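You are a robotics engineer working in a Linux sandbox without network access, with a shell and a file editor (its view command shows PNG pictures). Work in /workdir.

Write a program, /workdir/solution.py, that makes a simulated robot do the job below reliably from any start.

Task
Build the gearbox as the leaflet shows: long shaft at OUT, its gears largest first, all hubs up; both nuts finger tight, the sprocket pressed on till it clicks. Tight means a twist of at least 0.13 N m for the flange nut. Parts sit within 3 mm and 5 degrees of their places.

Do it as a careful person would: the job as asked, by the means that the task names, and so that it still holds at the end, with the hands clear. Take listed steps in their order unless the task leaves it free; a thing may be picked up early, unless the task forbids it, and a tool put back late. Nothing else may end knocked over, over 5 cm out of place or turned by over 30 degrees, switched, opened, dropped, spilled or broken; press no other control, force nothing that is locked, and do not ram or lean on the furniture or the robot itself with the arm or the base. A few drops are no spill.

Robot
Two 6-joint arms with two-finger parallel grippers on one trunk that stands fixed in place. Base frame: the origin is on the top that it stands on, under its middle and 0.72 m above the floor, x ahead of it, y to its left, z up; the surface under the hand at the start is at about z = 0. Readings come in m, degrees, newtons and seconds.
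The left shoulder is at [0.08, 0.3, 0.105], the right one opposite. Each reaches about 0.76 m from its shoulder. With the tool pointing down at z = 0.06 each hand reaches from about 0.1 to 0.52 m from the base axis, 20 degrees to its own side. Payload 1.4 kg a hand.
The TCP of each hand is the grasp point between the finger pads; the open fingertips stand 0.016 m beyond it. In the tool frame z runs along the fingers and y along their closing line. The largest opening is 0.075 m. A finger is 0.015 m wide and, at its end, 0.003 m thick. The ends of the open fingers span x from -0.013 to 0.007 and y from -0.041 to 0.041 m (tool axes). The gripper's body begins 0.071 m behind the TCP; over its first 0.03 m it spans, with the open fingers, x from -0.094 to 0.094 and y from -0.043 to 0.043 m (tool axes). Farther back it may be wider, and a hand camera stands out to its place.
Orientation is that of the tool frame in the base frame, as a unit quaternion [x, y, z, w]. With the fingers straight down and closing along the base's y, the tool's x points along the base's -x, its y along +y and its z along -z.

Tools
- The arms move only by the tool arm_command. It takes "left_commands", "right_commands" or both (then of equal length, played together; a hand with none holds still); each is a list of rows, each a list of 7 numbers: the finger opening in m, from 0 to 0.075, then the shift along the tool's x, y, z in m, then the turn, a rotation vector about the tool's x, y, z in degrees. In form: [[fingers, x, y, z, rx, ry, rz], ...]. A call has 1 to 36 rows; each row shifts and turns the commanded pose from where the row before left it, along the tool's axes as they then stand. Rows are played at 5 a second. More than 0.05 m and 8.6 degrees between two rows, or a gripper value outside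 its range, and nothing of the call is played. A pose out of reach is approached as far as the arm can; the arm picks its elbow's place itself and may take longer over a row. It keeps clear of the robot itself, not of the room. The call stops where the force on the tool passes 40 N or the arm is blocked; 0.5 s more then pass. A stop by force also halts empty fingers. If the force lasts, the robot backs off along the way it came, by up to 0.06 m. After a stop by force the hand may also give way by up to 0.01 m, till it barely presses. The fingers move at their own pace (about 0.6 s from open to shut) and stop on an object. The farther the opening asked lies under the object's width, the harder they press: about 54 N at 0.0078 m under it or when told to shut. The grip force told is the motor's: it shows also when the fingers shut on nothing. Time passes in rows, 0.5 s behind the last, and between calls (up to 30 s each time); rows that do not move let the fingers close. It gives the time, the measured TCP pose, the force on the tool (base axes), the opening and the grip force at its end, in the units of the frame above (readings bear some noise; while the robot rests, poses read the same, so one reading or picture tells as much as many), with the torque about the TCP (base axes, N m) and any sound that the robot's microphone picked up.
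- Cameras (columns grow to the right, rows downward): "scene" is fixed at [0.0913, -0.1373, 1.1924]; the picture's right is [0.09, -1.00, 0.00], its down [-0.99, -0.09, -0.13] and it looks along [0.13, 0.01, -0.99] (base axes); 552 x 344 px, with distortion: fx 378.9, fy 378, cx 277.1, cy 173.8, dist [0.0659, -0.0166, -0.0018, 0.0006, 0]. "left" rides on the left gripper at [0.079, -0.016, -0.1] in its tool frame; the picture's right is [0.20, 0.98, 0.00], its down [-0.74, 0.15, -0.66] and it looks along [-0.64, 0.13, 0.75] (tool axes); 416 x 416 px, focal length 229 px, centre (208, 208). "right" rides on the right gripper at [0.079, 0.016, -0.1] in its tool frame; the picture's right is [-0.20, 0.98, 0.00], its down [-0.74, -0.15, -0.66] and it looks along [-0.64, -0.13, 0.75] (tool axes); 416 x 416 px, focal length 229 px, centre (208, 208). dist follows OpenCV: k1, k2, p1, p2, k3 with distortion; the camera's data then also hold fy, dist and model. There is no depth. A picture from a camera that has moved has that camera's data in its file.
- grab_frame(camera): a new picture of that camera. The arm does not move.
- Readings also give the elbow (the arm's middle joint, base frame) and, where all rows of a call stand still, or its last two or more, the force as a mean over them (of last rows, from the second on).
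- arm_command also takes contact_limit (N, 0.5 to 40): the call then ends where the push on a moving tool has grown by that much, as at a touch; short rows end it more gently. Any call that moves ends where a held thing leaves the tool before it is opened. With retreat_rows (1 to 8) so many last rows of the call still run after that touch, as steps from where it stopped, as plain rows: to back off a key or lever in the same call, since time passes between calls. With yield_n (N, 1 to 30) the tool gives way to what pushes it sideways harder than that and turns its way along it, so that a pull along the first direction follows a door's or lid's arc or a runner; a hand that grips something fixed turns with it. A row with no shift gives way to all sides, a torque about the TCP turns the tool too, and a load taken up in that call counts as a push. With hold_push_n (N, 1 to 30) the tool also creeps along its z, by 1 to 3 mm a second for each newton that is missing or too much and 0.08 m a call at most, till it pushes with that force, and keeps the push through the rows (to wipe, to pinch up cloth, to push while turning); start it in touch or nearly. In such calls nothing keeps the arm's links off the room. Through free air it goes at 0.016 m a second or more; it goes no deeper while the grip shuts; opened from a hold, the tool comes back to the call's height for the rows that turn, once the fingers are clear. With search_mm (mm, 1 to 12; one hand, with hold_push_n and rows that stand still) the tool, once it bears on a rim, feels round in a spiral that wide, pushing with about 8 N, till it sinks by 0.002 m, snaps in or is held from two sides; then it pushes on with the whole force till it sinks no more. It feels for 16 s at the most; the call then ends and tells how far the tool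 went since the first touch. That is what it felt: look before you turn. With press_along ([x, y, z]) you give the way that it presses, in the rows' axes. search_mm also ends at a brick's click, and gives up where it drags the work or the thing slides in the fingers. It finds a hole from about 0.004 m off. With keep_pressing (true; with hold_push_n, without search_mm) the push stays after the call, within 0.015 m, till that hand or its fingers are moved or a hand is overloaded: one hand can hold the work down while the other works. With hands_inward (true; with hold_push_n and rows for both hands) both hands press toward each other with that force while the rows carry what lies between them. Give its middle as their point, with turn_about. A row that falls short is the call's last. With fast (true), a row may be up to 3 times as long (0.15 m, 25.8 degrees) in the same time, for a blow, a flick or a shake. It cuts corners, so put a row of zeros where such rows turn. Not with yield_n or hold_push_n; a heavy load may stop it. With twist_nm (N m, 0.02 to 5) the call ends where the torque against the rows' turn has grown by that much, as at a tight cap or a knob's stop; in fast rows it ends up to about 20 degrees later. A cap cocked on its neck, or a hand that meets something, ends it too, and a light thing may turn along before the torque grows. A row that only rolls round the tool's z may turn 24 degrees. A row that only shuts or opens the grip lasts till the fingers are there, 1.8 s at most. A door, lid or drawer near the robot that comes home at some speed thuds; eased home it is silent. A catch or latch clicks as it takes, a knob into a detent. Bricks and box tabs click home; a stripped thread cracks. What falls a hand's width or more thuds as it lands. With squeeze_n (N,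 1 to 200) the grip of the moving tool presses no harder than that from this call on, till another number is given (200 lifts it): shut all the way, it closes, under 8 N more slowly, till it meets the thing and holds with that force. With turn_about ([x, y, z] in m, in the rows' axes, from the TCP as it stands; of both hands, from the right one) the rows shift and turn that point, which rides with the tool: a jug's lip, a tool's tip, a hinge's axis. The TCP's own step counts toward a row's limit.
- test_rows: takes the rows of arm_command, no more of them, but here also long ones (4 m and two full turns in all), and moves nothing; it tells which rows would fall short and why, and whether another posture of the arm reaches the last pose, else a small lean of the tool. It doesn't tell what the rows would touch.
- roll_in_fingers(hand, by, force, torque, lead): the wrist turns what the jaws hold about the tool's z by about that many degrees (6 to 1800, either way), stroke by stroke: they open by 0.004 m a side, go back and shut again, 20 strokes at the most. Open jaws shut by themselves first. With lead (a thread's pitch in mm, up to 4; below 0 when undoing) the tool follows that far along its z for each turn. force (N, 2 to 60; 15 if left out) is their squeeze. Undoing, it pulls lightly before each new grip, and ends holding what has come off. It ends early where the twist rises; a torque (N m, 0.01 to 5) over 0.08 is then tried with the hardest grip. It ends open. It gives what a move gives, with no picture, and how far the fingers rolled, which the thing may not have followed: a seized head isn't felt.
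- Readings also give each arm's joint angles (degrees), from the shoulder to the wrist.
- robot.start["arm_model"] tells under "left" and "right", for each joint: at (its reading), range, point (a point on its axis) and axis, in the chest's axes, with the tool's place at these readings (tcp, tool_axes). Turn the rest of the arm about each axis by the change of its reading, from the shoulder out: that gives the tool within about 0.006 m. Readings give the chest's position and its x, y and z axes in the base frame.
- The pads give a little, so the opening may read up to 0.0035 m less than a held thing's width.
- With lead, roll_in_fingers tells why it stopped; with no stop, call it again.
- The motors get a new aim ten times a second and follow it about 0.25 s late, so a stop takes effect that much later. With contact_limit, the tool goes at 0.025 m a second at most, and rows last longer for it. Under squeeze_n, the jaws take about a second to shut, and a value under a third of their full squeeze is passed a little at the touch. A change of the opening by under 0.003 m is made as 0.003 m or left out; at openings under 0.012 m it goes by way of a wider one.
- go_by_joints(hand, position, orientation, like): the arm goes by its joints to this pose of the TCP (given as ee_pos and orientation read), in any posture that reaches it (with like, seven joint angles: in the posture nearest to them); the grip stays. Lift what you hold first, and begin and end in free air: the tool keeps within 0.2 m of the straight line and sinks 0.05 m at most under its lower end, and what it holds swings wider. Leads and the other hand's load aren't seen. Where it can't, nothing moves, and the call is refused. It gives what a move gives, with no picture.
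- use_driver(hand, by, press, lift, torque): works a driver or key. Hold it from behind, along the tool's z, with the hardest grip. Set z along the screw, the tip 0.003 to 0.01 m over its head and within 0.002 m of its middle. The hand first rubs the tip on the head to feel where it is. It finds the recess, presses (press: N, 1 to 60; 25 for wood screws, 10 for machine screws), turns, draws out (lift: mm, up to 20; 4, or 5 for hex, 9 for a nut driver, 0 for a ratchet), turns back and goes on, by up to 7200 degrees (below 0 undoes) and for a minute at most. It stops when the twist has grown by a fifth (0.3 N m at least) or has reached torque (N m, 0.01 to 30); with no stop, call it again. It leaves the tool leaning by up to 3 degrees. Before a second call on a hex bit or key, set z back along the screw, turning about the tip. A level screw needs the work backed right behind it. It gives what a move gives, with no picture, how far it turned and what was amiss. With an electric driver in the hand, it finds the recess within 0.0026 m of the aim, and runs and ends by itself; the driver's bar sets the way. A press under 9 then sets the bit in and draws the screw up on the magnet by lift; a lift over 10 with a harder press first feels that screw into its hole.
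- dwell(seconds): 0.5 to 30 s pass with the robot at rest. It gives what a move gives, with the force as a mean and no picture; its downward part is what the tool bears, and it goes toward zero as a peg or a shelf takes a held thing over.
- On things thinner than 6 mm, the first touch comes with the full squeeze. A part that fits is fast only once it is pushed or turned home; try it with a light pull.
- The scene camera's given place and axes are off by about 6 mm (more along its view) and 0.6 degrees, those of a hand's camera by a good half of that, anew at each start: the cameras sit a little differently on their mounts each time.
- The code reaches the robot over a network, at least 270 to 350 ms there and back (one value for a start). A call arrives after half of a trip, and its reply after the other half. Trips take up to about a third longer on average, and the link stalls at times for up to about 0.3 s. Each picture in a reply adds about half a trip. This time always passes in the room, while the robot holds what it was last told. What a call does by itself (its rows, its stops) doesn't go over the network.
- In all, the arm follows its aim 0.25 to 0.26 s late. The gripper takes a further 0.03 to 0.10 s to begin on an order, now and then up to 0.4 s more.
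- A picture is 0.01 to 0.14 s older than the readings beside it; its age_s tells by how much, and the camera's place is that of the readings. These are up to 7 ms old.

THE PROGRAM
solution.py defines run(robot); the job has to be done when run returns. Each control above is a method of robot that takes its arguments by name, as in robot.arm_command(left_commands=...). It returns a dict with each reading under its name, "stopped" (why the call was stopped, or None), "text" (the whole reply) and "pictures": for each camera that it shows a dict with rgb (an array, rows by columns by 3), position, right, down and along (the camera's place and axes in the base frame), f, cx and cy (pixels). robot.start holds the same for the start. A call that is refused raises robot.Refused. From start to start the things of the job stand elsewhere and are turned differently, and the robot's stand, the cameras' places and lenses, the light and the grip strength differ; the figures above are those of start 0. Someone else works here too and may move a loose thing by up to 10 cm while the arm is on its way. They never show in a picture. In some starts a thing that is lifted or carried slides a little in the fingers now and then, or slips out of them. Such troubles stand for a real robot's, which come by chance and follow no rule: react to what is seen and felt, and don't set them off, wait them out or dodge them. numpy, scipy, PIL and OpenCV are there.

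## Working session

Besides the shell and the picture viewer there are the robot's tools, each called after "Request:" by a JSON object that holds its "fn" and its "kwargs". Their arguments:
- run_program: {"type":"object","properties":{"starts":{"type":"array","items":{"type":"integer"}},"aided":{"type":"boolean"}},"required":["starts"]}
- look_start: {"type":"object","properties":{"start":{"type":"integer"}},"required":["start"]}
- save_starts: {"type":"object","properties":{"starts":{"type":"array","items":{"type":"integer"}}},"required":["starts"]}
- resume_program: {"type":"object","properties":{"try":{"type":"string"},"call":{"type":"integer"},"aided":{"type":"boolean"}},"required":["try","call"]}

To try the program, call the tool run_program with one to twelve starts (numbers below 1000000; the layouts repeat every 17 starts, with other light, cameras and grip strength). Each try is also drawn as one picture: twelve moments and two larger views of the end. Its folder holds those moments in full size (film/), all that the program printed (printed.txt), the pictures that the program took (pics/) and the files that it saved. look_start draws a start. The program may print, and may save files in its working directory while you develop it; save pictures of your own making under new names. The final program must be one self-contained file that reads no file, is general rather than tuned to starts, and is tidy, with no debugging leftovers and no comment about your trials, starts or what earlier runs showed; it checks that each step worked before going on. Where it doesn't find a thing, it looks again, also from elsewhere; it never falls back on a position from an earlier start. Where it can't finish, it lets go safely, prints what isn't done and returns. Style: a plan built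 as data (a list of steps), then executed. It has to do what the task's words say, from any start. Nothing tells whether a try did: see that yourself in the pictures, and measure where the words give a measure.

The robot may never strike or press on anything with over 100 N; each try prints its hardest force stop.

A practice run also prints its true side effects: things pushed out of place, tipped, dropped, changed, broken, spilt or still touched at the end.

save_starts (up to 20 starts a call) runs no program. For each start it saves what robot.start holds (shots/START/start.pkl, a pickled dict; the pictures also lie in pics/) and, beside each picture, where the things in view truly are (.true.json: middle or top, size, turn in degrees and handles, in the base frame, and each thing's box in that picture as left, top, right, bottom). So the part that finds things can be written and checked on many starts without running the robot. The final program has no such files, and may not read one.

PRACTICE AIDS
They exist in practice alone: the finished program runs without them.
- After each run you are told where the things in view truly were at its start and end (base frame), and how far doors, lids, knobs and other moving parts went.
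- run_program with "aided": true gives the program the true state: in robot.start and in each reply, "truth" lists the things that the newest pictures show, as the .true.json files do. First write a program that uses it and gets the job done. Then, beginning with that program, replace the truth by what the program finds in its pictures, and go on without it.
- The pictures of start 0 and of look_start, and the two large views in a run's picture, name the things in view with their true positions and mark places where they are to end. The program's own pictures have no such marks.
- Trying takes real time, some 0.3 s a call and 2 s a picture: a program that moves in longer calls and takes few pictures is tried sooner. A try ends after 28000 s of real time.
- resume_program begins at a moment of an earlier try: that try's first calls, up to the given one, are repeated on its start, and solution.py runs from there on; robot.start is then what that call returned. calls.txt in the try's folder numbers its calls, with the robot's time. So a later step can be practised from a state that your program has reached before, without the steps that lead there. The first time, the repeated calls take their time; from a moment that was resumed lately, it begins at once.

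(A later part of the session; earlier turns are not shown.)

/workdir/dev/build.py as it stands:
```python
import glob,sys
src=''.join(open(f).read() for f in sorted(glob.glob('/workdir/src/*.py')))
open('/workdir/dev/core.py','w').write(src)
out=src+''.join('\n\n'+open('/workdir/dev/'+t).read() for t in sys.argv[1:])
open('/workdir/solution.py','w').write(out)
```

```bash
cd /workdir && cat src/a_geometry.py src/b_shapes.py src/c_vision.py
```

```text
"""Builds the gearbox of the leaflet with a two-armed robot.

The arms' readings are degrees off, so every picture of a hand camera is matched
against outline models of the fingers, the housing and the parts. One Kalman
filter learns from these matches where the things are and how each arm errs, and
all moves are planned in the true frame that results. The job itself is the
list PLAN at the end of the file.
"""
import copy
import itertools
from dataclasses import dataclass, replace
from typing import Callable

import cv2
import numpy as np
from scipy.spatial.transform import Rotation

MM = 1e-3
DEG = np.pi / 180
SIDES = ("left", "right")
X, Y, Z = np.eye(3)
DOWN = np.diag([-1.0, 1.0, -1.0])


class Trouble(Exception):
    """A step did not work as it should."""


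class Lost(Exception):
    """Trying again is of no use."""


SETBACKS = (Trouble, ValueError, LookupError, cv2.error)


# ------------------------------------------------------------------ geometry

def turn(vector):
    """Rotation matrix of a rotation vector."""
    return cv2.Rodrigues(np.asarray(vector, float))[0]


def turn_vector(matrix):
    return Rotation.from_matrix(matrix).as_rotvec()


def frame(axes=np.eye(3), origin=(0, 0, 0)):
    pose = np.eye(4)
    pose[:3, :3], pose[:3, 3] = axes, origin
    return pose


def inverse(pose):
    return frame(pose[:3, :3].T, -pose[:3, :3].T @ pose[:3, 3])


def carry(pose, points):
    return np.asarray(points) @ pose[:3, :3].T + pose[:3, 3]


def shifted(pose, shift):
    return frame(pose[:3, :3], pose[:3, 3] + shift)


def twisted(pose, twist):
    """The pose turned about its own origin and shifted, both in its parent's axes."""
    return frame(turn(twist[:3]) @ pose[:3, :3], pose[:3, 3] + twist[3:])


def twist_between(first, second):
    return np.r_[turn_vector(second[:3, :3] @ first[:3, :3].T), second[:3, 3] - first[:3, 3]]


def between(first, second, count):
    """Evenly spaced poses after the first, up to the second."""
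    twist = twist_between(first, second)
    return [twisted(first, twist * step / count) for step in range(1, count + 1)]


def upright(position, yaw=0.0):
    return frame(turn(yaw * Z), position)


def tool_axes(yaw, tilt):
    """Fingers down, then tilted about their level closing line toward the heading yaw."""
    return turn(yaw * Z) @ turn(-tilt * Y) @ DOWN


def heading(vector):
    return np.arctan2(vector[1], vector[0])


def level(yaw):
    return np.array([np.cos(yaw), np.sin(yaw), 0.0])


def wrap(angle, period=2 * np.pi):
    return (angle + period / 2) % period - period / 2


def length(vectors):
    return np.linalg.norm(vectors, axis=-1)


def lean_of(pose):
    return np.arccos(np.clip(pose[2, 2], -1, 1))


def lever(offset):
    """Takes a twist about one point to the twist about the point that far from it."""
    matrix = np.eye(6)
    matrix[3:, :3] = np.cross(np.eye(3), offset).T
    return matrix


def both_parts(axes):
    return np.kron(np.eye(2), axes)


class Linkage:
    """Kinematics of one arm; its joints are swing, shoulder, elbow, pitch, lean and roll."""

    MOVING = [0, 1, 3, 4, 5, 6]
    AXES = np.array([Z, Y, Y, Y, X, Z])
    SQUARE = np.array([0, 0, 90, 90, 90, 0]) * DEG
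    MARGINS = np.array([0, 0, 0, 0.3, 3, 3.5]) * DEG
    MASSES = np.array([1.4, 1.0, 0.4, 0.4, 0.9])
    STIFFNESS = np.array([80, 80, 68, 17, 17, 17])

    def __init__(self, start, side):
        model = start["arm_model"][side]
        points, axes, at, ranges = (np.array(model[key], float)[self.MOVING] for key in ("point", "axis", "at", "range"))
        moved, spots, self.signs = frame(origin=start["chest position"]), [], np.ones(6)
        for joint in range(6):
            spots.append(carry(moved, points[joint]))
            self.signs[joint] = np.sign(moved[:3, :3] @ axes[joint] @ self.AXES[joint])
            spin = turn(axes[joint] / length(axes[joint]) * (self.SQUARE[joint] - at[joint] * DEG))
            moved = moved @ frame(spin, points[joint] - spin @ points[joint])
        base, shoulder, elbow, pitch, lean, roll = spots
        wrist = np.array([roll[0], base[1], lean[2]])
        self.base = np.array([base[0], base[1], shoulder[2]])
        chain = [self.base, shoulder, elbow, pitch, wrist, wrist, carry(moved, model["tcp"])]
        self.links = np.diff(chain, axis=0) * [1, 0, 1]
        self.limits = np.sort((ranges * DEG - self.SQUARE[:, None]) * self.signs[:, None]) + np.outer(self.MARGINS, [1, -1])
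        self.straight = -np.arctan2(self.links[2, 0], self.links[2, 2])

    def from_reading(self, degrees):
        return (np.array(degrees)[self.MOVING] * DEG - self.SQUARE) * self.signs

    def forward(self, joints):
        """The tool's pose, the joints' places followed by the TCP, and the joints' axes."""
        axes, spots, hinges = np.eye(3), [self.base], []
        for angle, axis, link in zip(joints, self.AXES, self.links):
            hinges.append(axes @ axis)
            axes = axes @ turn(angle * axis)
            spots.append(spots[-1] + axes @ link)
        return frame(axes @ DOWN, spots[-1]), np.array(spots), np.array(hinges)

    def solve(self, pose):
        """The joints for a pose, with the arm stretched toward it if it is too far."""
        axes = pose[:3, :3] @ DOWN
        wrist = pose[:3, 3] - axes @ self.links[5] - self.base
        swing = heading(wrist)
        rest = turn(-swing * Z) @ axes
        slope = np.arctan2(rest[0, 2], rest[2, 2])
        out, _, up = np.array([length(wrist[:2]), 0, wrist[2]]) - self.links[0] - turn(slope * Y) @ self.links[3]
        upper, fore, span = length(self.links[1]), length(self.links[2]), np.hypot(out, up)
        bend = np.arccos(np.clip((span ** 2 - upper ** 2 - fore ** 2) / (2 * upper * fore), -1, 1))
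        shoulder = np.arctan2(out, up) - np.arctan2(fore * np.sin(bend), upper + fore * np.cos(bend))
        elbow = bend + self.straight
        return np.array([swing, shoulder, elbow, slope - shoulder - elbow,
                         -np.arcsin(np.clip(rest[1, 2], -1, 1)), np.arctan2(rest[1, 0], rest[1, 1])])

    def slack(self, joints):
        """The least angle left to a joint's end or to the stretched arm."""
        ends = np.minimum(joints - self.limits[:, 0], self.limits[:, 1] - joints)
        return min(ends.min(), (joints[2] - self.straight - 8 * DEG) / 3)

    def pushing(self, pose, force):
        """Where to aim the soft joints so that the tool stays at a pose and pushes with that force."""
        joints = self.solve(pose)
        _, spots, hinges = self.forward(joints)
        return self.forward(joints + np.cross(hinges, spots[6] - spots[:6]) @ force / self.STIFFNESS)[0]

    def loads(self, spots, hinges):
        """The torque of the arm's own weight about each joint."""
        middles = np.array([(spots[1] + spots[2]) / 2, (spots[2] + spots[3]) / 2, spots[3], spots[4],
                            spots[5] - hinges[5] * 0.075 + 0.15 * (spots[6] - spots[5] + hinges[5] * 0.166)])
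        arms = np.cross(middles[None] - spots[:6, None], -9.81 * Z * self.MASSES[:, None])
        borne = np.arange(1, 6)[None] >= np.arange(6)[:, None]
        return np.einsum("jmk,jm,jk->j", arms, borne, hinges)


# -------------------------------------------------------------------- shapes
# Shapes are given in mm, with the origin in the middle of the thing's foot. An edge
# point is a row: place, tangent, outward normal, and the contrast. That is inside minus
# outside in brightness, red over green and blue over yellow; then a bright line; then
# a step in brightness of either sign.

LIGHT, RED, BLUE, RIDGE, STEP = np.eye(5)
DARK, STEEL, BRASS, BRONZE = -LIGHT, 1.5 * BLUE, -0.7 * BLUE, 0.3 * RED - 0.5 * BLUE
METAL = STEEL + STEP / 2
TINTS = {"red": 0.6 * RED, "yellow": 0.2 * LIGHT - 0.5 * BLUE, "blue": 0.6 * BLUE - 0.2 * RED, "green": -0.7 * RED}
HUES = {"red": (0.96, -0.39), "yellow": (0.1, -1.05), "blue": (-0.46, 0.96), "green": (-0.7, 0.0),
        "steel": (-0.04, 0.16), "brass": (0.13, -0.6), "wood": (0.2, -0.25)}

SEAT_Y, SEAT_TOP, SEAT_FLOOR = 25, 24.8, 16.5
POST_Y, POST_TOP, STUD_TOP = 88, 110, 137.5
BEARING_TALL, GEAR_TALL, TEETH_TALL, HUB = 11, 19, 11, 13.1
SHAFT_PIN, COLLAR_TOP, SHAFT_RADIUS = 14, 16.5, 7.5
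BRIDGE_TALL, NUT_TALL, FLANGE_TALL, NUT_FLAT = 12, 12, 2, 7.5
SPROCKET_TALL, SPROCKET_DISC, SPROCKET_HUB, SPROCKET_TEETH = 15, 4.5, 13.4, 13
RACK_Y, RACK_FOOT, RACK_TOP, RACK_HALF = 28, 6, 19, (20, 50)
LEAFLET_HALF, LEAFLET_TALL, LEAFLET_LEAN = 210, 265, 27 * DEG
BENCH_FRONT, BENCH_BACK, BENCH_HALF = -450, 390, 630


def edge_rows(places, tangents, normals, contrast):
    places = np.asarray(places, float) * MM
    return np.hstack([np.broadcast_to(part, (len(places), np.shape(part)[-1]))
                      for part in (places, tangents, normals, contrast)])


def circle(middle, radius, contrast, eye=None, facing=(-1, 1)):
    """A level circle; with an eye, only the arc whose normal faces it within these cosines."""
    angles = np.linspace(0, 2 * np.pi, int(np.clip(2.6 * radius, 16, 48)), endpoint=False)
    normals = np.c_[np.cos(angles), np.sin(angles), 0 * angles]
    if eye is not None:
        sight = eye - middle - radius * normals
        cosine = (normals * sight).sum(1) / length(sight)
        normals = normals[(cosine >= facing[0]) & (cosine <= facing[1])]
    return edge_rows(middle + radius * normals, np.cross(Z, normals), normals, contrast)


def line(first, second, outward, contrast, spacing=3.0):
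    span = np.subtract(second, first)
    count = max(1, round(length(span) / spacing))
    return edge_rows(first + np.outer((np.arange(count) + 0.5) / count, span), span / length(span), outward, contrast)


def flanks(foot, top, radii, contrast, eye):
    """The two side lines of an upright cone."""
    sight = (eye - foot) * [1, 1, 0]
    radius = radii[0] + (radii[1] - radii[0]) * (eye[2] - foot[2]) / (top - foot[2])
    spread = np.arccos(np.clip(radius / length(sight), -1, 1))
    normals = [level(heading(sight) + sign * spread) for sign in (1, -1)]
    return np.vstack([line(foot + radii[0] * normal, foot + (top - foot[2]) * Z + radii[1] * normal, normal, contrast)
                      for normal in normals])


def drum(foot, top, radius, contrast, eye):
    """The outline of a cylinder about the z axis."""
    rows = [flanks(foot * Z, top, (radius, radius), contrast, eye)] * int(length(eye[:2]) > radius)
    for height, end in ((foot, -1), (top, 1)):
        rows.append(circle(height * Z, radius, contrast, eye, (-1, 0) if end * (eye[2] - height) > 0 else (0, 1)))
        rows[-1][:, 8] = end
    return np.vstack(rows)


def prism(corners, foot, top, contrast, eye, spacing=3.0):
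    """The outline of an upright prism whose corners run anticlockwise."""
    rows = []
    for first, second in zip(corners, np.roll(corners, -1, 0)):
        normal = np.cross(second - first, Z) / length(second - first)
        height = foot if normal @ (eye - first) > 0 else top
        if height is not None:
            rows.append(line(first + height * Z, second + height * Z, normal, contrast, spacing))
    return np.vstack(rows) if rows else np.zeros((0, 14))


RIM = [np.array([59, 0, 29.2])] + [59 * level(angle) + [0, 45, 29.2] for angle in np.linspace(0, np.pi / 2, 5)]


def housing_edges(eye):
    rows = []
    for sign in (1, -1):
        seat, post = sign * SEAT_Y * Y, sign * POST_Y * Y
        rows += [circle(seat + SEAT_TOP * Z, 23.3, LIGHT), circle(seat + SEAT_TOP * Z, 17.8, DARK, eye, (-1, 0.05)),
                 circle(seat + SEAT_FLOOR * Z, 11.7, DARK, eye, (-1, 0.2)),
                 flanks(post + 40 * Z, POST_TOP, (14.6, 11.8), DARK, eye),
                 circle(post + POST_TOP * Z, 11.8, STEEL, eye, (-1, 0)),
                 circle(post + STUD_TOP * Z, 4.2, STEEL, eye, (-1, 0.05))]
        for end in (1, -1):
            corners = [corner * [end, sign, 1] for corner in RIM]
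            rows += [line(first, second, [end, sign, 0], RIDGE) for first, second in zip(corners, corners[1:])]
            rows.append(line(seat + [28 * end, 0, 18], seat + [48 * end, 0, 18], Y, RIDGE))
            if end * eye[0] > 40:
                rows.append(circle(np.array([63.7 * end, 78.2 * sign, 16.2]), 5, DARK, eye, (-1, 0.05)))
    return np.vstack(rows)


def rack_edges(eye):
    corners = np.array([[1, -1, 0], [1, 1, 0], [-1, 1, 0], [-1, -1, 0]]) * [*RACK_HALF, 0]
    return prism(corners, 0, RACK_TOP, 2 * BRONZE, eye)


def bearing_edges(eye):
    top = BEARING_TALL * Z
    return np.vstack([circle(top, 14.45, DARK), circle(top, 11.05, LIGHT), circle(top, 17.2, STEEL, eye, (-1, 0))])


def shaft_edges(tall):
    def edges(eye):
        return np.vstack([circle(COLLAR_TOP * Z, 12.2, STEEL + LIGHT / 2), circle((tall - 1.5) * Z, 7.1, METAL)])
    return edges


def gear_edges(colour):
    def edges(eye):
        return np.vstack([drum(TEETH_TALL, GEAR_TALL, HUB, TINTS[colour], eye), circle(GEAR_TALL * Z, 8.85, -TINTS[colour])])
    return edges


def bridge_edges(eye):
    rows = []
    for sign in (1, -1):
        bush, hole = sign * SEAT_Y * Y + BRIDGE_TALL * Z, sign * POST_Y * Y + BRIDGE_TALL * Z
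        rows += [circle(bush, 11.1, BRONZE), circle(hole, 5.3, DARK),
                 line([19 * sign, -80, BRIDGE_TALL], [19 * sign, 80, BRIDGE_TALL], sign * X, STEEL + 0.3 * LIGHT, 5)]
    return np.vstack(rows)


def nut_edges(eye):
    top, normals = NUT_TALL * Z, np.array([level(angle) for angle in np.arange(6) * 60 * DEG])
    corners = (normals + np.roll(normals, 1, 0)) * NUT_FLAT / 1.49
    facing = normals @ eye > NUT_FLAT
    rows = [circle(0.5 * Z, 10.1, BRASS, eye, (0, 1)), circle(1.5 * Z, 10.2, BRASS, eye, (-0.3, 0)), circle(top, 4.8, STEP)]
    for side in range(6):
        rows.append(line(corners[side] + top, corners[side - 5] + top, normals[side], STEP if facing[side] else BRASS, 1.5))
        if facing[side] and facing[side - 1]:
            rows.append(line(corners[side] + 3 * Z, corners[side] + 0.95 * top, np.cross(Z, corners[side]), STEP, 1.5))
    return np.vstack(rows)


def sprocket_edges(eye):
    rows = [circle(SPROCKET_TALL * Z, 7.4, DARK), circle(SPROCKET_TALL * Z, SPROCKET_HUB, RIDGE, eye, (0.3, 1))]
    for notch in np.arange(SPROCKET_TEETH) * 2 * np.pi / SPROCKET_TEETH:
        tooth = notch + np.pi / SPROCKET_TEETH
        normals = np.array([level(angle) for angle in np.r_[tooth + np.array([-2.5, 2.5]) * DEG, notch + np.linspace(-60, 60, 5) * DEG]])
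        places = np.vstack([27.3 * normals[:2], 26.1 * level(notch) - 3.8 * normals[2:]])
        places[:, 2] = np.where(((eye - places) * normals).sum(1) > 0, 0.7, SPROCKET_DISC)
        rows.append(edge_rows(places, np.cross(Z, normals), normals, DARK))
    return np.vstack(rows)


def fallen_edges(drums, rings=()):
    """The edges of a round part from any side. Drums are (foot, top, radius, contrast); rings lie on
    an end face and are (height, the way it faces, radius, contrast)."""
    def edges(eye):
        return np.vstack([drum(*each, eye) for each in drums] + [circle(height * Z, radius, contrast) for height, end, radius, contrast in rings
< truncated lines 351-642 >
...ormation, and how much of it was found."""
    twist: np.ndarray
    information: np.ndarray
    target: np.ndarray
    share: float
    count: int
    score: float


class Outline:
    """The edge points of a thing that a view should show, and the search for them."""

    def __init__(self, view, shape, pose, solids, masked=True):
        self.view, self.shape, self.pose, self.solids, self.masked = view, shape, pose, solids, masked

    def lay(self, twist):
        """Pixels, normals in the picture, their derivative by the twist, and contrasts."""
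        view, pose = self.view, twisted(self.pose, twist)
        rows = self.shape.rows(carry(inverse(pose), view.eye))
        points = carry(pose, rows[:, :3])
        pixels = view.project(points)
        seen = (view.shows(pixels) if self.masked else view.inside(pixels)) & ~hidden_by(points, view.eye, self.solids, -0.7 * MM)
        rows, points, pixels = rows[seen], points[seen], pixels[seen]
        by_shift = np.stack([view.project(points + 1e-5 * axis) - pixels for axis in (X, Y, Z)], -1) / 1e-5
        along, outward = (np.einsum("nij,nj->ni", by_shift, rows[:, part] @ pose[:3, :3].T) for part in (slice(3, 6), slice(6, 9)))
        normals = along[:, ::-1] * [1, -1] / (length(along)[:, None] + 1e-9)
        normals *= np.sign((normals * outward).sum(1))[:, None]
        derivative = np.concatenate([np.cross((points - pose[:3, 3])[:, None], by_shift), by_shift], -1)
        return pixels, normals, derivative, rows[:, 9:]

    def leeway(self, derivative, spread):
        """The covariance of the outline's slide in the picture, and the likeliest twist for a slide."""
        mean = derivative.mean(0)
        scatter = mean @ spread @ mean.T
        return scatter + np.eye(2), spread @ mean.T @ np.linalg.inv(scatter + 0.01 * np.eye(2))

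    def coarse(self, twist, spread, tries):
        """The best few twists from sliding the outline over the picture."""
        pixels, normals, derivative, contrasts = self.lay(twist)
        if len(pixels) < 8:
            return []
        scatter, gain = self.leeway(derivative, spread)
        if np.trace(scatter) < 4.5:
            return [twist]
        reach = np.minimum(3.5 * np.sqrt(np.diag(scatter)), 60)
        slides = np.stack(np.meshgrid(*(np.arange(-half, half + 1, 1.5) for half in reach)), -1)
        pick = slice(None, None, 1 + len(pixels) // 160)
        spots, normals, contrasts = slides.reshape(-1, 1, 2) + pixels[pick], normals[pick], contrasts[pick]
        inner, middle, outer = (sample(self.view.image, spots + step * normals) for step in (-2, 0, 2))
        answer = response(inner - outer, middle - (inner + outer) / 2, contrasts)
        found = (np.tanh(answer / (2 * STRONG)) * self.view.inside(spots)).mean(1).reshape(slides.shape[:2])
        found = found - 0.01 * np.einsum("abi,ij,abj->ab", slides, np.linalg.inv(scatter), slides)
        return [twist + gain @ slides[peak] for peak in peaks_of(found, 5, tries)]

    def measure(self, pixels, normals, contrasts, reach):
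        """How far along its normal each point's edge lies, and how clear that edge is."""
        steps = np.arange(-reach - 2, reach + 2.1, 0.5)
        spots = pixels[:, None] + steps[:, None] * normals[:, None]
        tangents = normals[:, None, ::-1] * [1, -1]
        profile = sum(sample(self.view.image, spots + step * tangents) for step in (-0.8, 0, 0.8)) / 3
        answer = response(profile[:, 3:-5] - profile[:, 5:-3], profile[:, 4:-4] - (profile[:, :-8] + profile[:, 8:]) / 2, contrasts[:, None])
        steps = steps[4:-4]
        before, here, after = answer[:, :-2], answer[:, 1:-1], answer[:, 2:]
        merit = np.where((here >= before) & (here >= after), here, 0) * np.exp(-0.5 * (steps[1:-1] / reach) ** 2)
        best = (np.arange(len(pixels)), merit.argmax(1))
        offsets = steps[1:-1][best[1]] + 0.25 * (before - after)[best] / np.minimum((before - 2 * here + after)[best], -1e-6)
        clear = np.where(merit[best] > 0.2 * STRONG, np.minimum(here[best] / STRONG, 1), 0)
        return np.where(clear > 0, offsets, 0), clear

    def refine(self, twist, spread, reaches):
        for reach in reaches:
            pixels, normals, derivative, contrasts = self.lay(twist)
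            if len(pixels) < 8:
                return None
            offsets, clear = self.measure(pixels, normals, contrasts, reach)
            slope = np.einsum("ni,nij->nj", normals, derivative)
            wanted, misses, glint = offsets + slope @ twist, offsets, contrasts[:, 3] > 0
            trust = np.where(glint & (reach < 3), GLINT_TRUST, 1)
            for scale in (reach, reach / 2, reach / 4):
                weights = trust * clear / (1 + (misses / scale) ** 2) / 0.6 ** 2
                information, target = slope.T @ (weights[:, None] * slope), slope.T @ (weights * wanted)
                pull = np.linalg.solve(np.eye(6) + information @ spread, target)
                twist = spread @ pull
                misses = wanted - slope @ twist
        found = (np.minimum(2 * clear, 1) * np.exp(-0.5 * (misses / np.where(glint, 1.2, 0.7)) ** 2)).sum()
        return Match(twist, information, target, found / len(pixels), len(pixels), found / (len(pixels) + 10) - 0.004 * pull @ twist)

    def match(self, spread, tries=3):
        """The best fit, given the covariance of the thing's twist against the camera."""
        axis, period = self.pose[:3, 2], self.shape.period
        doubt = np.sqrt(max(axis @ spread[:3, :3] @ axis, 0))
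        step = 4 * DEG if period >= np.pi else period / 5
        yaws = np.arange(-2, 3) * step if period and doubt > 0.6 * step else [0.0]
        starts = [twist for yaw in yaws for twist in self.coarse(np.r_[yaw * axis, 0, 0, 0], spread, tries if len(yaws) == 1 else 1)]
        best = self.best_of(starts, spread, (4, 3, 2.5, 2, 1.5, 1.5))
        if best and 14 <= best.count < 120 and best.share < 0.85:
            scatter, gain = self.leeway(self.lay(best.twist)[2], spread)
            nudges = [2.5 * level(angle)[:2] for angle in np.arange(6) * 60 * DEG]
            starts = [best.twist + gain @ nudge for nudge in nudges if nudge @ np.linalg.solve(scatter - 0.99 * np.eye(2), nudge) < 16]
            best = self.best_of(starts, spread, (2, 1.5, 1.5, 1.5), best)
        return best

    def best_of(self, starts, spread, reaches, *known):
        matches = [*known, *(self.refine(twist, spread, reaches) for twist in starts)]
        return max((match for match in matches if match), key=lambda match: match.score, default=None)


class Overhead:
    """A view laid out on level planes, on which the marks of a shape vote for its place."""

    def __init__(self, view, middle, half, cell):
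        self.view, self.cell, self.planes, self.answers = view, cell, {}, {}
        steps = np.arange(-half, half, cell)
        self.grid = np.stack(np.meshgrid(middle[0] + steps, middle[1] + steps, [0.0]), -1)[:, :, 0]

    def slid(self, plane, shift):
        """At each cell, the plane's value that far from it."""
        matrix = np.c_[np.eye(2), -shift[:2] / self.cell]
        return cv2.warpAffine(plane, matrix, plane.shape[1::-1], borderMode=cv2.BORDER_REPLICATE)

    def answer(self, height, step, gap, *contrast):
        """How well each cell answers one kind of mark; step is its direction in sixteenths of a turn."""
        if height not in self.planes:
            pixels = self.view.project(self.grid + height * Z)
            self.planes[height] = sample(self.view.image, pixels), np.float32(self.view.shows(pixels))
        plane, shown = self.planes[height]
        inner, outer = (self.slid(plane, sign * gap * level(step * np.pi / 8)) for sign in (-1, 1))
        return shown * np.tanh(response(inner - outer, plane - (inner + outer) / 2, np.float32(contrast)) / (2 * STRONG))

    def overlap(self, place):
        """The cells that lie that far from others, and those others."""
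        size, steps = len(self.grid), (round(place[1] / self.cell), round(place[0] / self.cell))
        return (tuple(slice(max(sign * step, 0), max(size + min(sign * step, 0), 0)) for step in steps) for sign in (1, -1))

    def votes(self, marks, pose):
        places, normals = carry(pose, marks[:, :3]), marks[:, 6:9] @ pose[:3, :3].T
        kinds = np.c_[places[:, 2].round(3), np.round(heading(normals.T) / (np.pi / 8)) % 16, length(normals).round(4), marks[:, 9:]]
        total = np.zeros(self.grid.shape[:2], np.float32)
        for place, kind in zip(places.tolist(), map(tuple, kinds.tolist())):
            if kind not in self.answers:
                self.answers[kind] = self.answer(*kind)
            source, sink = self.overlap(place)
            total[sink] += self.answers[kind][source]
        return total / len(marks)

    def marks_of(self, shape, pose):
        """Marks on level planes for what this view would show of a fallen shape in the grid's middle."""
        sight = self.view.eye - self.grid.mean((0, 1))
        rows = shape.rows(carry(inverse(pose), sight))
        rows = rows[np.linspace(0, len(rows) - 1, min(len(rows), 50)).astype(int)]
        places, tangents, outward = carry(pose, rows[:, :3]), rows[:, 3:6] @ pose[:3, :3].T, rows[:, 6:9] @ pose[:3, :3].T
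        normals = np.cross(tangents, sight)
        normals *= np.sign((normals * outward).sum(1))[:, None] * [1, 1, 0]
        places += np.outer(np.round(places[:, 2] / LAYER) * LAYER - places[:, 2], sight / sight[2])
        return np.c_[places, tangents, 2.5 * MM * normals / (length(normals)[:, None] + 1e-9), rows[:, 9:]]

    def resting(self, tops, points):
        """How high a thing with these points must be lifted over each cell to clear the tops."""
        lift = np.full(tops.shape, -points[:, 2].min(), np.float32)
        for point in points.tolist():
            source, sink = self.overlap(point)
            lift[sink] = np.maximum(lift[sink], tops[source] - point[2])
        return lift


def candidates(overheads, shape, count, yaws=None):
    """The best places for an upright shape on overheads that share a grid, as scores with poses."""
    grid = overheads[0].grid
    if yaws is None:
        yaws = np.arange(0, shape.period, 3 * DEG) if shape.period >= np.pi else [0.0]
    best, turned = np.zeros((2, len(grid), len(grid)), np.float32)
    for yaw in yaws:
        votes = np.mean([overhead.votes(shape.marks, upright(0, yaw)) for overhead in overheads], 0)
        best, turned = np.maximum(votes, best), np.where(votes > best, yaw, turned)
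    return [(float(best[peak]), upright(grid[peak], turned[peak])) for peak in peaks_of(best, 9, count)]


def attitudes(shape):
    """Poses of a round part about its middle, with its axis in all directions that it could fall into."""
    pitches, step = (np.r_[0, 52:133:10], 4) if shape.slender else (np.arange(0, 181, 15), 15)
    for pitch in pitches * DEG:
        for yaw in np.linspace(0, 2 * np.pi, int(360 / step * np.sin(pitch)) + 1, endpoint=False):
            axes = turn(yaw * Z) @ turn(pitch * Y)
            yield frame(axes, -axes[:, 2] * shape.tall / 2)


def fallen_candidates(overheads, shape, tops, supports, count):
    """The best poses for a part that lies any way up, given for each cell the least and the most height under it."""
    first, rims, found, chosen = overheads[0], shape.rims[::2], [], []
    for attitude in attitudes(shape):
        points = carry(attitude, rims)
        lowest = -points[:, 2].min()
        low, high = (first.resting(heights, points) - lowest for heights in (tops, supports))
        marks = [overhead.marks_of(shape, shifted(attitude, lowest * Z)) for overhead in overheads]
        for rise in np.arange(0, high.max() + LAYER / 2, LAYER):
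            votes = sum(overhead.votes(own, upright(rise * Z)) for overhead, own in zip(overheads, marks)) / len(overheads)
            votes *= (rise > low - 4 * MM) & (rise < high + 4 * MM)
            found += [(votes[peak], shifted(attitude, first.grid[peak] + (lowest + rise) * Z)) for peak in peaks_of(votes * (votes > 0.3), 15, 3)]
    for vote, pose in sorted(found, key=lambda entry: -entry[0])[:3000]:
        alike = [other for _, other in chosen if length(shape.middle(other) - shape.middle(pose)) < 0.02]
        if len(chosen) < count and len(alike) < 4 and all(other[:3, 2] @ pose[:3, 2] < 0.9 for other in alike):
            chosen.append((vote, pose))
    return chosen


def fit_fallen(views, shape, pose, solids):
    """Refines a fallen part's pose on several views; gives how much they look like it, and the pose."""
    lean = 3 if shape.slender else 8
    spread, noise = np.diag(sigmas_of(lean, lean, 2.5, 2) ** 2), np.diag(sigmas_of(0.5, 0.5, 1.5, 1.5) ** 2)
    for narrowing in (1, 4):
        matches = [Outline(view, shape, pose, solids).match(spread / narrowing + noise, 1) for view in views]
        information, target = np.linalg.inv(spread / narrowing), np.zeros(6)
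        for match in filter(None, matches):
            damping = np.linalg.inv(np.eye(6) + match.information @ noise)
            information, target = information + damping @ match.information, target + damping @ match.target
        pose = grounded(shape, twisted(pose, np.linalg.solve(information, target)))
    return sum(match.score for match in filter(None, matches)) / len(views) * fallen_paint(views, shape, pose), pose


def fallen_paint(views, shape, pose):
    """From 0 to 1, how clearly the views show a gear's hub or teeth, a nut's brass, or a lying shaft's collar."""
    if shape.teeth:
        return max(max(view.paint_match(shape, pose), view.teeth_match(shape, pose)) for view in views)
    if shape.slender and lean_of(pose) > 30 * DEG:
        return min(0.45 + 1.5 * np.mean([view.collar_match(pose) for view in views]), 1)
    return max(view.paint_match(shape, pose) for view in views) if shape.fallen is FALLEN_NUT else 1.0


def bedded(shape, pose):
    """The pose in which a round part rests on the bare bench, if this one is near to it; else None."""
    _, _, radii, feet, tops = np.transpose(shape.solids) * MM
    centre = np.average((feet + tops) / 2, weights=radii ** 2 * (tops - feet))
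    pitches = lean_of(pose) + np.linspace(-1, 1, 41) * (7 if shape.slender else 12) * DEG
    energy = (np.outer(abs(np.sin(pitches)), np.tile(radii, 2)) + np.outer(np.cos(pitches), centre - np.r_[feet, tops])).max(1)
    for index in np.flatnonzero((energy[1:-1] < energy[:-2]) & (energy[1:-1] <= energy[2:])) + 1:
        rest = frame(turn(heading(pose[:3, 2]) * Z) @ turn(pitches[index] * Y))
        rest = shifted(rest, (shape.middle(pose) - shape.middle(rest)) * [1, 1, 0] + (energy[index] - centre * rest[2, 2]) * Z)
        if length(shape.middle(rest) - shape.middle(pose)) < 6.5 * MM:
            return rest
    return None


def grounded(shape, pose):
    """The pose, raised if the thing would lie under the bench's top."""
    return shifted(pose, max(-carry(pose, shape.rims)[:, 2].min(), 0) * Z)
```

```bash
cd /workdir && python dev/build.py && wc solution.py && sed -n 345,650p solution.py
```

```text
  2603  16095 131405 solution.py

def fallen_edges(drums, rings=()):
    """The edges of a round part from any side. Drums are (foot, top, radius, contrast); rings lie on
    an end face and are (height, the way it faces, radius, contrast)."""
    def edges(eye):
        return np.vstack([drum(*each, eye) for each in drums] + [circle(height * Z, radius, contrast) for height, end, radius, contrast in rings
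                                                                 if end * (eye[2] - height) > 0.3 * length(eye)])
    return edges


FINGER_Z = np.array([13.6, 12, 4, -4, -12, -24, -36, -46, -71])
FINGER_INNER = np.array([-0.2, -0.1, 0.3, 0.7, 1.1, 1.7, 2.3, 2.8, 4.0])
FINGER_OUTER = np.array([2.6, 3.0, 4.4, 5.9, 7.1, 11.9, 16.9, 21.0, 30.0])
FINGER_BACK = np.array([5.0, -3.6, -12.9, -20.7, -27.5, -37.9, -48.2, -56.2, -90.0])
FINGER_FRONT = 7.0


def finger_lines(width, sign):
    """A finger's front outer, front inner and back inner edge in the tool's frame."""
    front, inner, outer = 0 * FINGER_Z + FINGER_FRONT, width / 2 + FINGER_INNER, width / 2 + FINGER_OUTER
    return np.c_[front, sign * outer, FINGER_Z], np.c_[front, sign * inner, FINGER_Z], np.c_[FINGER_BACK, sign * inner, FINGER_Z]


def finger_edges(width):
    def edges(eye):
        rows = []
        for sign in (1, -1):
            outer, front, back = finger_lines(width, sign)
            rows.append(line(outer[0], front[0], X + Z, DARK, 1.0))
            for corners, normal in ((outer[:-1], sign * Y), (back[1:-2], -sign * Y)):
                rows += [line(first, second, normal, DARK) for first, second in zip(corners, corners[1:])]
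        return np.vstack(rows)
    return edges


def ring(height, radius, contrast, gap, y=0.0):
    """Marks round a level circle. Marks are edge points whose normal is as long as the edge is blunt."""
    normals = np.array([level(angle) for angle in np.arange(16) * np.pi / 8])
    return edge_rows([0, y, height] + radius * normals, np.cross(Z, normals), normals * gap * MM, contrast)


def stripe(first, second, outward, contrast, gap, spacing):
    return line(np.array(first), np.array(second), np.array(outward) * gap * MM, contrast, spacing)


def housing_marks():
    rows = []
    for sign in (1, -1):
        rows += [ring(SEAT_TOP, 20.5, 2 * RIDGE, 7, sign * SEAT_Y)]
        for end in (1, -1):
            corners = [corner * [end, sign, 1] for corner in RIM]
            for first, second in zip(corners, corners[1:]):
                outward = np.cross(second - first, Z) / length(second - first) * end * sign
                rows += [stripe(first, second, outward, RIDGE, 5, 15), stripe(first, second, outward, DARK, 14, 15)]
    return np.vstack(rows)


def leaflet_marks():
    foot, rise = LEAFLET_HALF * Y, LEAFLET_TALL * (Z + np.tan(LEAFLET_LEAN) * X)
    return np.vstack([stripe(first, second, outward, LIGHT + STEEL / 2, 5, spacing) for first, second, outward, spacing in
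                      ((-foot, foot, -X, 15), (foot, foot + rise, Y, 25), (-foot, rise - foot, -Y, 25))])


def bridge_marks():
    rows = [ring(BRIDGE_TALL, 11.1, BRONZE, 2, sign * SEAT_Y) for sign in (1, -1)]
    return np.vstack(rows + [stripe([x, -85, BRIDGE_TALL], [x, 85, BRIDGE_TALL], np.sign(x) * X, STEEL, 3, 9) for x in (19, -19)])


@dataclass(frozen=True)
class Shape:
    """How a kind of thing looks and what room it takes.

    solids are upright cylinders (x, y, radius, foot, top); period is the turn that leaves it the same;
    paint is a circle (height, radius) and the hue there, against that of the bench; fallen gives its edges when it is not upright.
    """
    edges: Callable
    solids: tuple = ()
    period: float = 0.0
    marks: np.ndarray = None
    paint: tuple = ()
    teeth: int = 0
    fallen: Callable = None

    @property
    def rims(self):
        """Points on its surface."""
        return MM * np.array([[x + radius * np.cos(angle), y + radius * np.sin(angle), z] for x, y, radius, foot, top in self.solids
                              for z in np.linspace(foot, top, 2 + int((top - foot) / 15))
                              for angle in np.linspace(0, 2 * np.pi, int(4 + radius / 1.5), endpoint=False)])

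    @property
    def lying(self):
        return replace(self, edges=self.fallen or self.edges)

    def rows(self, eye):
        """The edge points that show from an eye in its own frame."""
        rows = self.edges(eye / MM)
        return rows[~hidden_by(rows[:, :3], eye, np.reshape(self.solids, (-1, 5)) * MM)]

    def middle(self, pose):
        return carry(pose, self.tall / 2 * Z)

    @property
    def tall(self):
        return max(solid[4] for solid in self.solids) * MM

    @property
    def slender(self):
        return self.tall > 0.05


def shaft_shape(tall):
    """Its marks and paint are those of a shaft that stands in the rack."""
    return Shape(shaft_edges(tall), ((0, 0, SHAFT_RADIUS, 0, tall - 1.5), (0, 0, 12, SHAFT_PIN, COLLAR_TOP)), 0.0,
                 ring(RACK_FOOT + COLLAR_TOP, 12, STEEL - RED, 2.5), (RACK_TOP, 17, HUES["wood"]),
                 fallen=fallen_edges([(0, tall, SHAFT_RADIUS, METAL), (SHAFT_PIN, COLLAR_TOP, 12.2, METAL)]))


def gear_shape(colour, teeth):
    marks = [ring(GEAR_TALL, HUB, TINTS[colour], 2), ring(GEAR_TALL, 8.85, -TINTS[colour], 2), ring(8, 1.25 * teeth + 1, STEEL + DARK / 2, 4)]
    return Shape(gear_edges(colour), ((0, 0, 1.25 * (teeth + 2), 0, TEETH_TALL), (0, 0, HUB, TEETH_TALL, GEAR_TALL)), 0.0,
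                 np.vstack(marks), (GEAR_TALL - 1.5, 11, HUES[colour]), teeth,
                 fallen_edges([(0, TEETH_TALL, 1.25 * teeth + 1, METAL + DARK / 2), (TEETH_TALL, GEAR_TALL, HUB, TINTS[colour])],
                              [(GEAR_TALL, 1, 8.85, -TINTS[colour]), (0, -1, 7.7, STEP)]))


TEETH = {"small red gear": 14, "large red gear": 26, "small yellow gear": 16, "large yellow gear": 24,
         "small blue gear": 17, "large blue gear": 23, "small green gear": 15, "large green gear": 25}
POSTS = tuple(solid for y in (POST_Y, -POST_Y)
              for solid in ((0, y, 14.5, 0, 60), (0, y, 12.5, 60, POST_TOP), (0, y, 5, POST_TOP, STUD_TOP)))
WALL = tuple((x * end, y * sign, 4, 0, 28.5) for first, second in zip(RIM, RIM[1:]) for end in (1, -1) for sign in (1, -1)
             for x, y in line(first, second, X, RIDGE, 8)[:, :2] / MM)
FLOOR = tuple((0, y, 56, 0, 11.5) for y in (-45, 0, 45)) + tuple((x, y, 11, 0, 14) for x in (-64, 64) for y in (-78, 78))
SEATS_AND_RIBS = np.array([(x, y, *((23, 0, SEAT_TOP) if x == 0 else (2.5, 0, 18))) for y in (SEAT_Y, -SEAT_Y)
                           for x in (0, *range(27, 55, 5), *range(-27, -55, -5))]) * MM
BEARING_MARKS = np.vstack([ring(BEARING_TALL, 12.75, -RIDGE, 3), ring(8, 18, STEEL, 3)])
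NUT_MARKS = np.vstack([ring(5, 9.5, 0.7 * BRASS, 3), ring(NUT_TALL, 5, DARK, 2)])
SPROCKET_MARKS = np.vstack([ring(3, 25, DARK / 2, 4), ring(3, 25, STEEL, 4), ring(SPROCKET_TALL, 7.4, DARK, 2)])
FALLEN_BEARING = fallen_edges([(0, BEARING_TALL, 17.3, METAL)], [(height, end, radius, contrast) for height, end in ((0, -1), (BEARING_TALL, 1))
                                                                 for radius, contrast in ((14.45, DARK), (11.05, LIGHT))])
FALLEN_NUT = fallen_edges([(0, FLANGE_TALL, 10.5, BRASS), (FLANGE_TALL, NUT_TALL, 8.1, BRASS)], [(0, -1, 5, STEP), (NUT_TALL, 1, 5, STEP)])
FALLEN_SPROCKET = fallen_edges([(0.5, SPROCKET_DISC, 25.5, METAL + DARK / 2), (SPROCKET_DISC, SPROCKET_TALL, SPROCKET_HUB, METAL)],
                               [(0, -1, 7.4, STEP), (SPROCKET_TALL, 1, 7.4, DARK)])
SHAPES = {
    "housing": Shape(housing_edges, POSTS + WALL + FLOOR, np.pi, housing_marks()),
    "leaflet": Shape(None, (), 2 * np.pi, leaflet_marks()),
    "rack": Shape(rack_edges, tuple((0, y, 20, 0, RACK_TOP) for y in range(-36, 37, 18)), np.pi),
    "bearing": Shape(bearing_edges, ((0, 0, 17.5, 0, BEARING_TALL),), 0.0, BEARING_MARKS, (BEARING_TALL, 9.3, HUES["steel"]), fallen=FALLEN_BEARING),
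    "long shaft": shaft_shape(128),
    "short shaft": shaft_shape(106),
    "bridge": Shape(bridge_edges, tuple((0, y, 19, 0, BRIDGE_TALL) for y in range(-85, 86, 17)), np.pi,
                    bridge_marks(), (BRIDGE_TALL, 8, HUES["steel"])),
    "nut": Shape(nut_edges, ((0, 0, 10.5, 0, FLANGE_TALL), (0, 0, NUT_FLAT, FLANGE_TALL, NUT_TALL)), 60 * DEG,
                 NUT_MARKS, (6, 7, HUES["brass"]), fallen=FALLEN_NUT),
    "sprocket": Shape(sprocket_edges, ((0, 0, 27, 0.5, SPROCKET_DISC), (0, 0, SPROCKET_HUB, SPROCKET_DISC, SPROCKET_TALL)),
                      2 * np.pi / SPROCKET_TEETH, SPROCKET_MARKS, (SPROCKET_TALL, 11, HUES["steel"]), fallen=FALLEN_SPROCKET),
    **{name: gear_shape(name.split()[1], teeth) for name, teeth in TEETH.items()},
}


# -------------------------------------------------------------------- vision

LAYER = 6 * MM
STRONG = 0.12
GLINT_TRUST = 0.03  # a bright line on a rounded edge wanders with the light


def sample(image, pixels):
    """Bilinear values of an image at an array of pixels with two leading axes."""
    return cv2.remap(image, (pixels - 0.5).astype(np.float32), None, cv2.INTER_LINEAR, borderMode=cv2.BORDER_REPLICATE)


def response(step, ridge, contrasts):
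    """How well steps and ridges across edges answer the contrasts expected there."""
    return (step * contrasts[..., :3]).sum(-1) + ridge[..., 0] * contrasts[..., 3] + abs(step[..., 0]) * contrasts[..., 4]


def peaks_of(scores, apart, count):
    """The indices of the highest local maxima."""
    scores = np.float32(scores)
    peaks = np.argwhere((scores >= cv2.dilate(scores, np.ones((apart, apart), np.uint8))) & (scores != 0))
    return [tuple(peak) for peak in peaks[np.argsort(-scores[tuple(peaks.T)])[:count]]]


def hidden_by(points, eye, solids, shrink=0.8 * MM):
    """Which points lie behind one of the upright cylinders, seen from the eye."""
    if not len(solids):
        return np.zeros(len(points), bool)
    sight = (eye - points)[:, None]
    rise = np.where(abs(sight[..., 2]) < 1e-6, 1e-6, sight[..., 2])
    ends = np.sort([(solids[:, 3] + shrink - points[:, 2:]) / rise, (solids[:, 4] - shrink - points[:, 2:]) / rise], axis=0)
    first, last = np.maximum(ends[0], 0), np.minimum(ends[1], 1)
    offset = solids[None, :, :2] - points[:, None, :2]
    nearest = np.clip((offset * sight[..., :2]).sum(-1) / ((sight[..., :2] ** 2).sum(-1) + 1e-12), first, np.maximum(first, last))
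    return ((last > first) & (length(nearest[..., None] * sight[..., :2] - offset) < solids[:, 2] - shrink)).any(1)


class View:
    """A picture in logarithmic brightness and opponent colours, with the camera's pose."""

    def __init__(self, picture):
        axes = np.array([picture["right"], picture["down"], picture["along"]]).T
        self.told = frame(Rotation.from_matrix(axes).as_matrix(), picture["position"])
        self.pose = self.told
        self.focal, self.centre = picture["f"], np.array([picture["cx"], picture["cy"]])
        red, green, blue = cv2.split(np.log(cv2.GaussianBlur(np.float32(picture["rgb"]), (0, 0), 0.7) + 12))
        self.image = cv2.merge([(red + green + blue) / 3, red - green, blue - (red + green) / 2])
        self.free = np.ones(red.shape, np.float32)

    @property
    def eye(self):
        return self.pose[:3, 3]

    @property
    def aim(self):
        """About the middle of the bench that a hand's camera shows."""
        return self.eye + self.pose[:3, 2] * 0.6 * self.eye[2]

    def project(self, points):
        local = (points - self.eye) @ self.pose[:3, :3]
        flat = np.where(local[..., 2:] > 0.01, local[..., :2] / np.maximum(local[..., 2:], 0.01), 9.0)
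        return flat * self.focal + self.centre

    def inside(self, pixels, border=3):
        return ((pixels > border) & (pixels < np.array(self.free.shape[::-1]) - border)).all(-1)

    def shows(self, pixels):
        columns, rows = np.moveaxis(np.clip(pixels, 0, np.array(self.free.shape[::-1]) - 1).astype(int), -1, 0)
        return self.inside(pixels) & (self.free[rows, columns] > 0.5)

    def colours(self, points):
        """The picture at those of the points that it shows."""
        pixels = self.project(points)
        return sample(self.image, pixels[None])[0][self.shows(pixels)]

    def paint_match(self, shape, pose):
        """From 0 to 1, how well a thing of that shape there would have the right hue."""
        height, radius, hue = shape.paint
        painted = circle(height * Z, radius, LIGHT)[:, :3]
        if shape.teeth:
            painted = painted[~hidden_by(painted, carry(inverse(pose), self.eye), np.array(shape.solids[:1]) * MM, -MM)]
        if len(painted) < 6:
            return 0.0
        own, bench = self.colours(carry(pose, painted)), self.colours(pose[:3, 3] * [1, 1, 0] + circle(0 * Z, 50, LIGHT)[:, :3])
        if len(own) < 6 or len(bench) < 10:
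            return 0.0
        miss = np.median(own, 0)[1:] - np.median(bench, 0)[1:] - hue
        return np.exp(-(length(miss) / (0.2 + 0.35 * length(hue))) ** 4)

    def teeth_match(self, shape, pose):
        """From 0 to 1, how clearly the picture shows a gear's number of teeth on its pitch circle."""
        angles = np.arange(4 * shape.teeth) * np.pi / 2 / shape.teeth
        height = TEETH_TALL - 1.5 if carry(inverse(pose), self.eye)[2] > 0 else 1.5
        circuit = np.c_[np.cos(angles), np.sin(angles), 0 * angles] * (1.25 * shape.teeth + 0.5) + height * Z
        pixels = self.project(carry(pose, circuit * MM))
        beats = sample(self.image, pixels[None])[0, :, 0].reshape(-1, 4) @ [1, 1j, -1, -1j] * self.shows(pixels).reshape(-1, 4).all(1)
        return np.clip(abs(sum(np.roll(beats, step) for step in range(4))).mean() / 0.4 - 0.4, 0, 1)

    def collar_match(self, pose):
        """From 0 to 1, how clearly the picture shows a shaft's collar standing out on both sides."""
        aside = np.cross(pose[:3, 2], self.eye - pose[:3, 3])
        spine = carry(pose, np.outer((SHAFT_PIN + COLLAR_TOP) / 2 + np.arange(-9, 10), MM * Z))
        pixels = self.project(spine + np.outer([-10.2 * MM, 10.2 * MM], aside / length(aside))[:, None])
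        strips = sample(self.image, pixels) * [1, 2, 2]
        before, here, after = strips[:, :-10], strips[:, 5:-5], strips[:, 10:]
        bumps = (length(here - (before + after) / 2) - length(before - after) / 2) * self.shows(pixels).all(1)[:, None]
        return np.clip(bumps / 0.3, 0, 1).mean(0).max()

    def posed(self, pose):
        view = copy.copy(self)
        view.pose = pose
        return view

    def coarser(self, shape, pose):
        """The view with pixels no finer than suits the rough outline of a fallen thing."""
        pixel = min(np.ptp(shape.rims, axis=0).max() / 28, 1.3 * MM)
        scale, view = min(length(shape.middle(pose) - self.eye) / self.focal / pixel, 1), copy.copy(self)
        view.image, view.free = (cv2.resize(image, None, fx=scale, fy=scale, interpolation=cv2.INTER_AREA) for image in (self.image, self.free))
        view.focal, view.centre = self.focal * scale, self.centre * scale
        return view

    def hide_gripper(self, tool, width):
        """Blanks out the fingers and the gripper's body."""
        covered = np.zeros(self.free.shape, np.uint8)
        body = np.array(list(itertools.product((16, -60), (-70, 70), (-69, -80))))
        pieces = [body]
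        for sign in (1, -1):
            corners = np.array(finger_lines(width / MM, sign))
            pieces += [corners[:, step:step + 2].reshape(-1, 3) for step in range(len(FINGER_Z) - 1)]
        for piece in pieces:
            cv2.fillConvexPoly(covered, cv2.convexHull(np.int32(self.project(carry(tool, piece * MM)))), 1)
        self.free = np.float32(cv2.dilate(np.maximum.accumulate(covered * (np.arange(len(covered)) > 340)[:, None], 0).astype(np.uint8)
                                          | covered, np.ones((5, 5), np.uint8)) == 0)


@dataclass
class Match:
    """An outline laid on a picture: the twist that fits, its information, and how much of it was found."""
    twist: np.ndarray
    information: np.ndarray
    target: np.ndarray
    share: float
    count: int
    score: float
```

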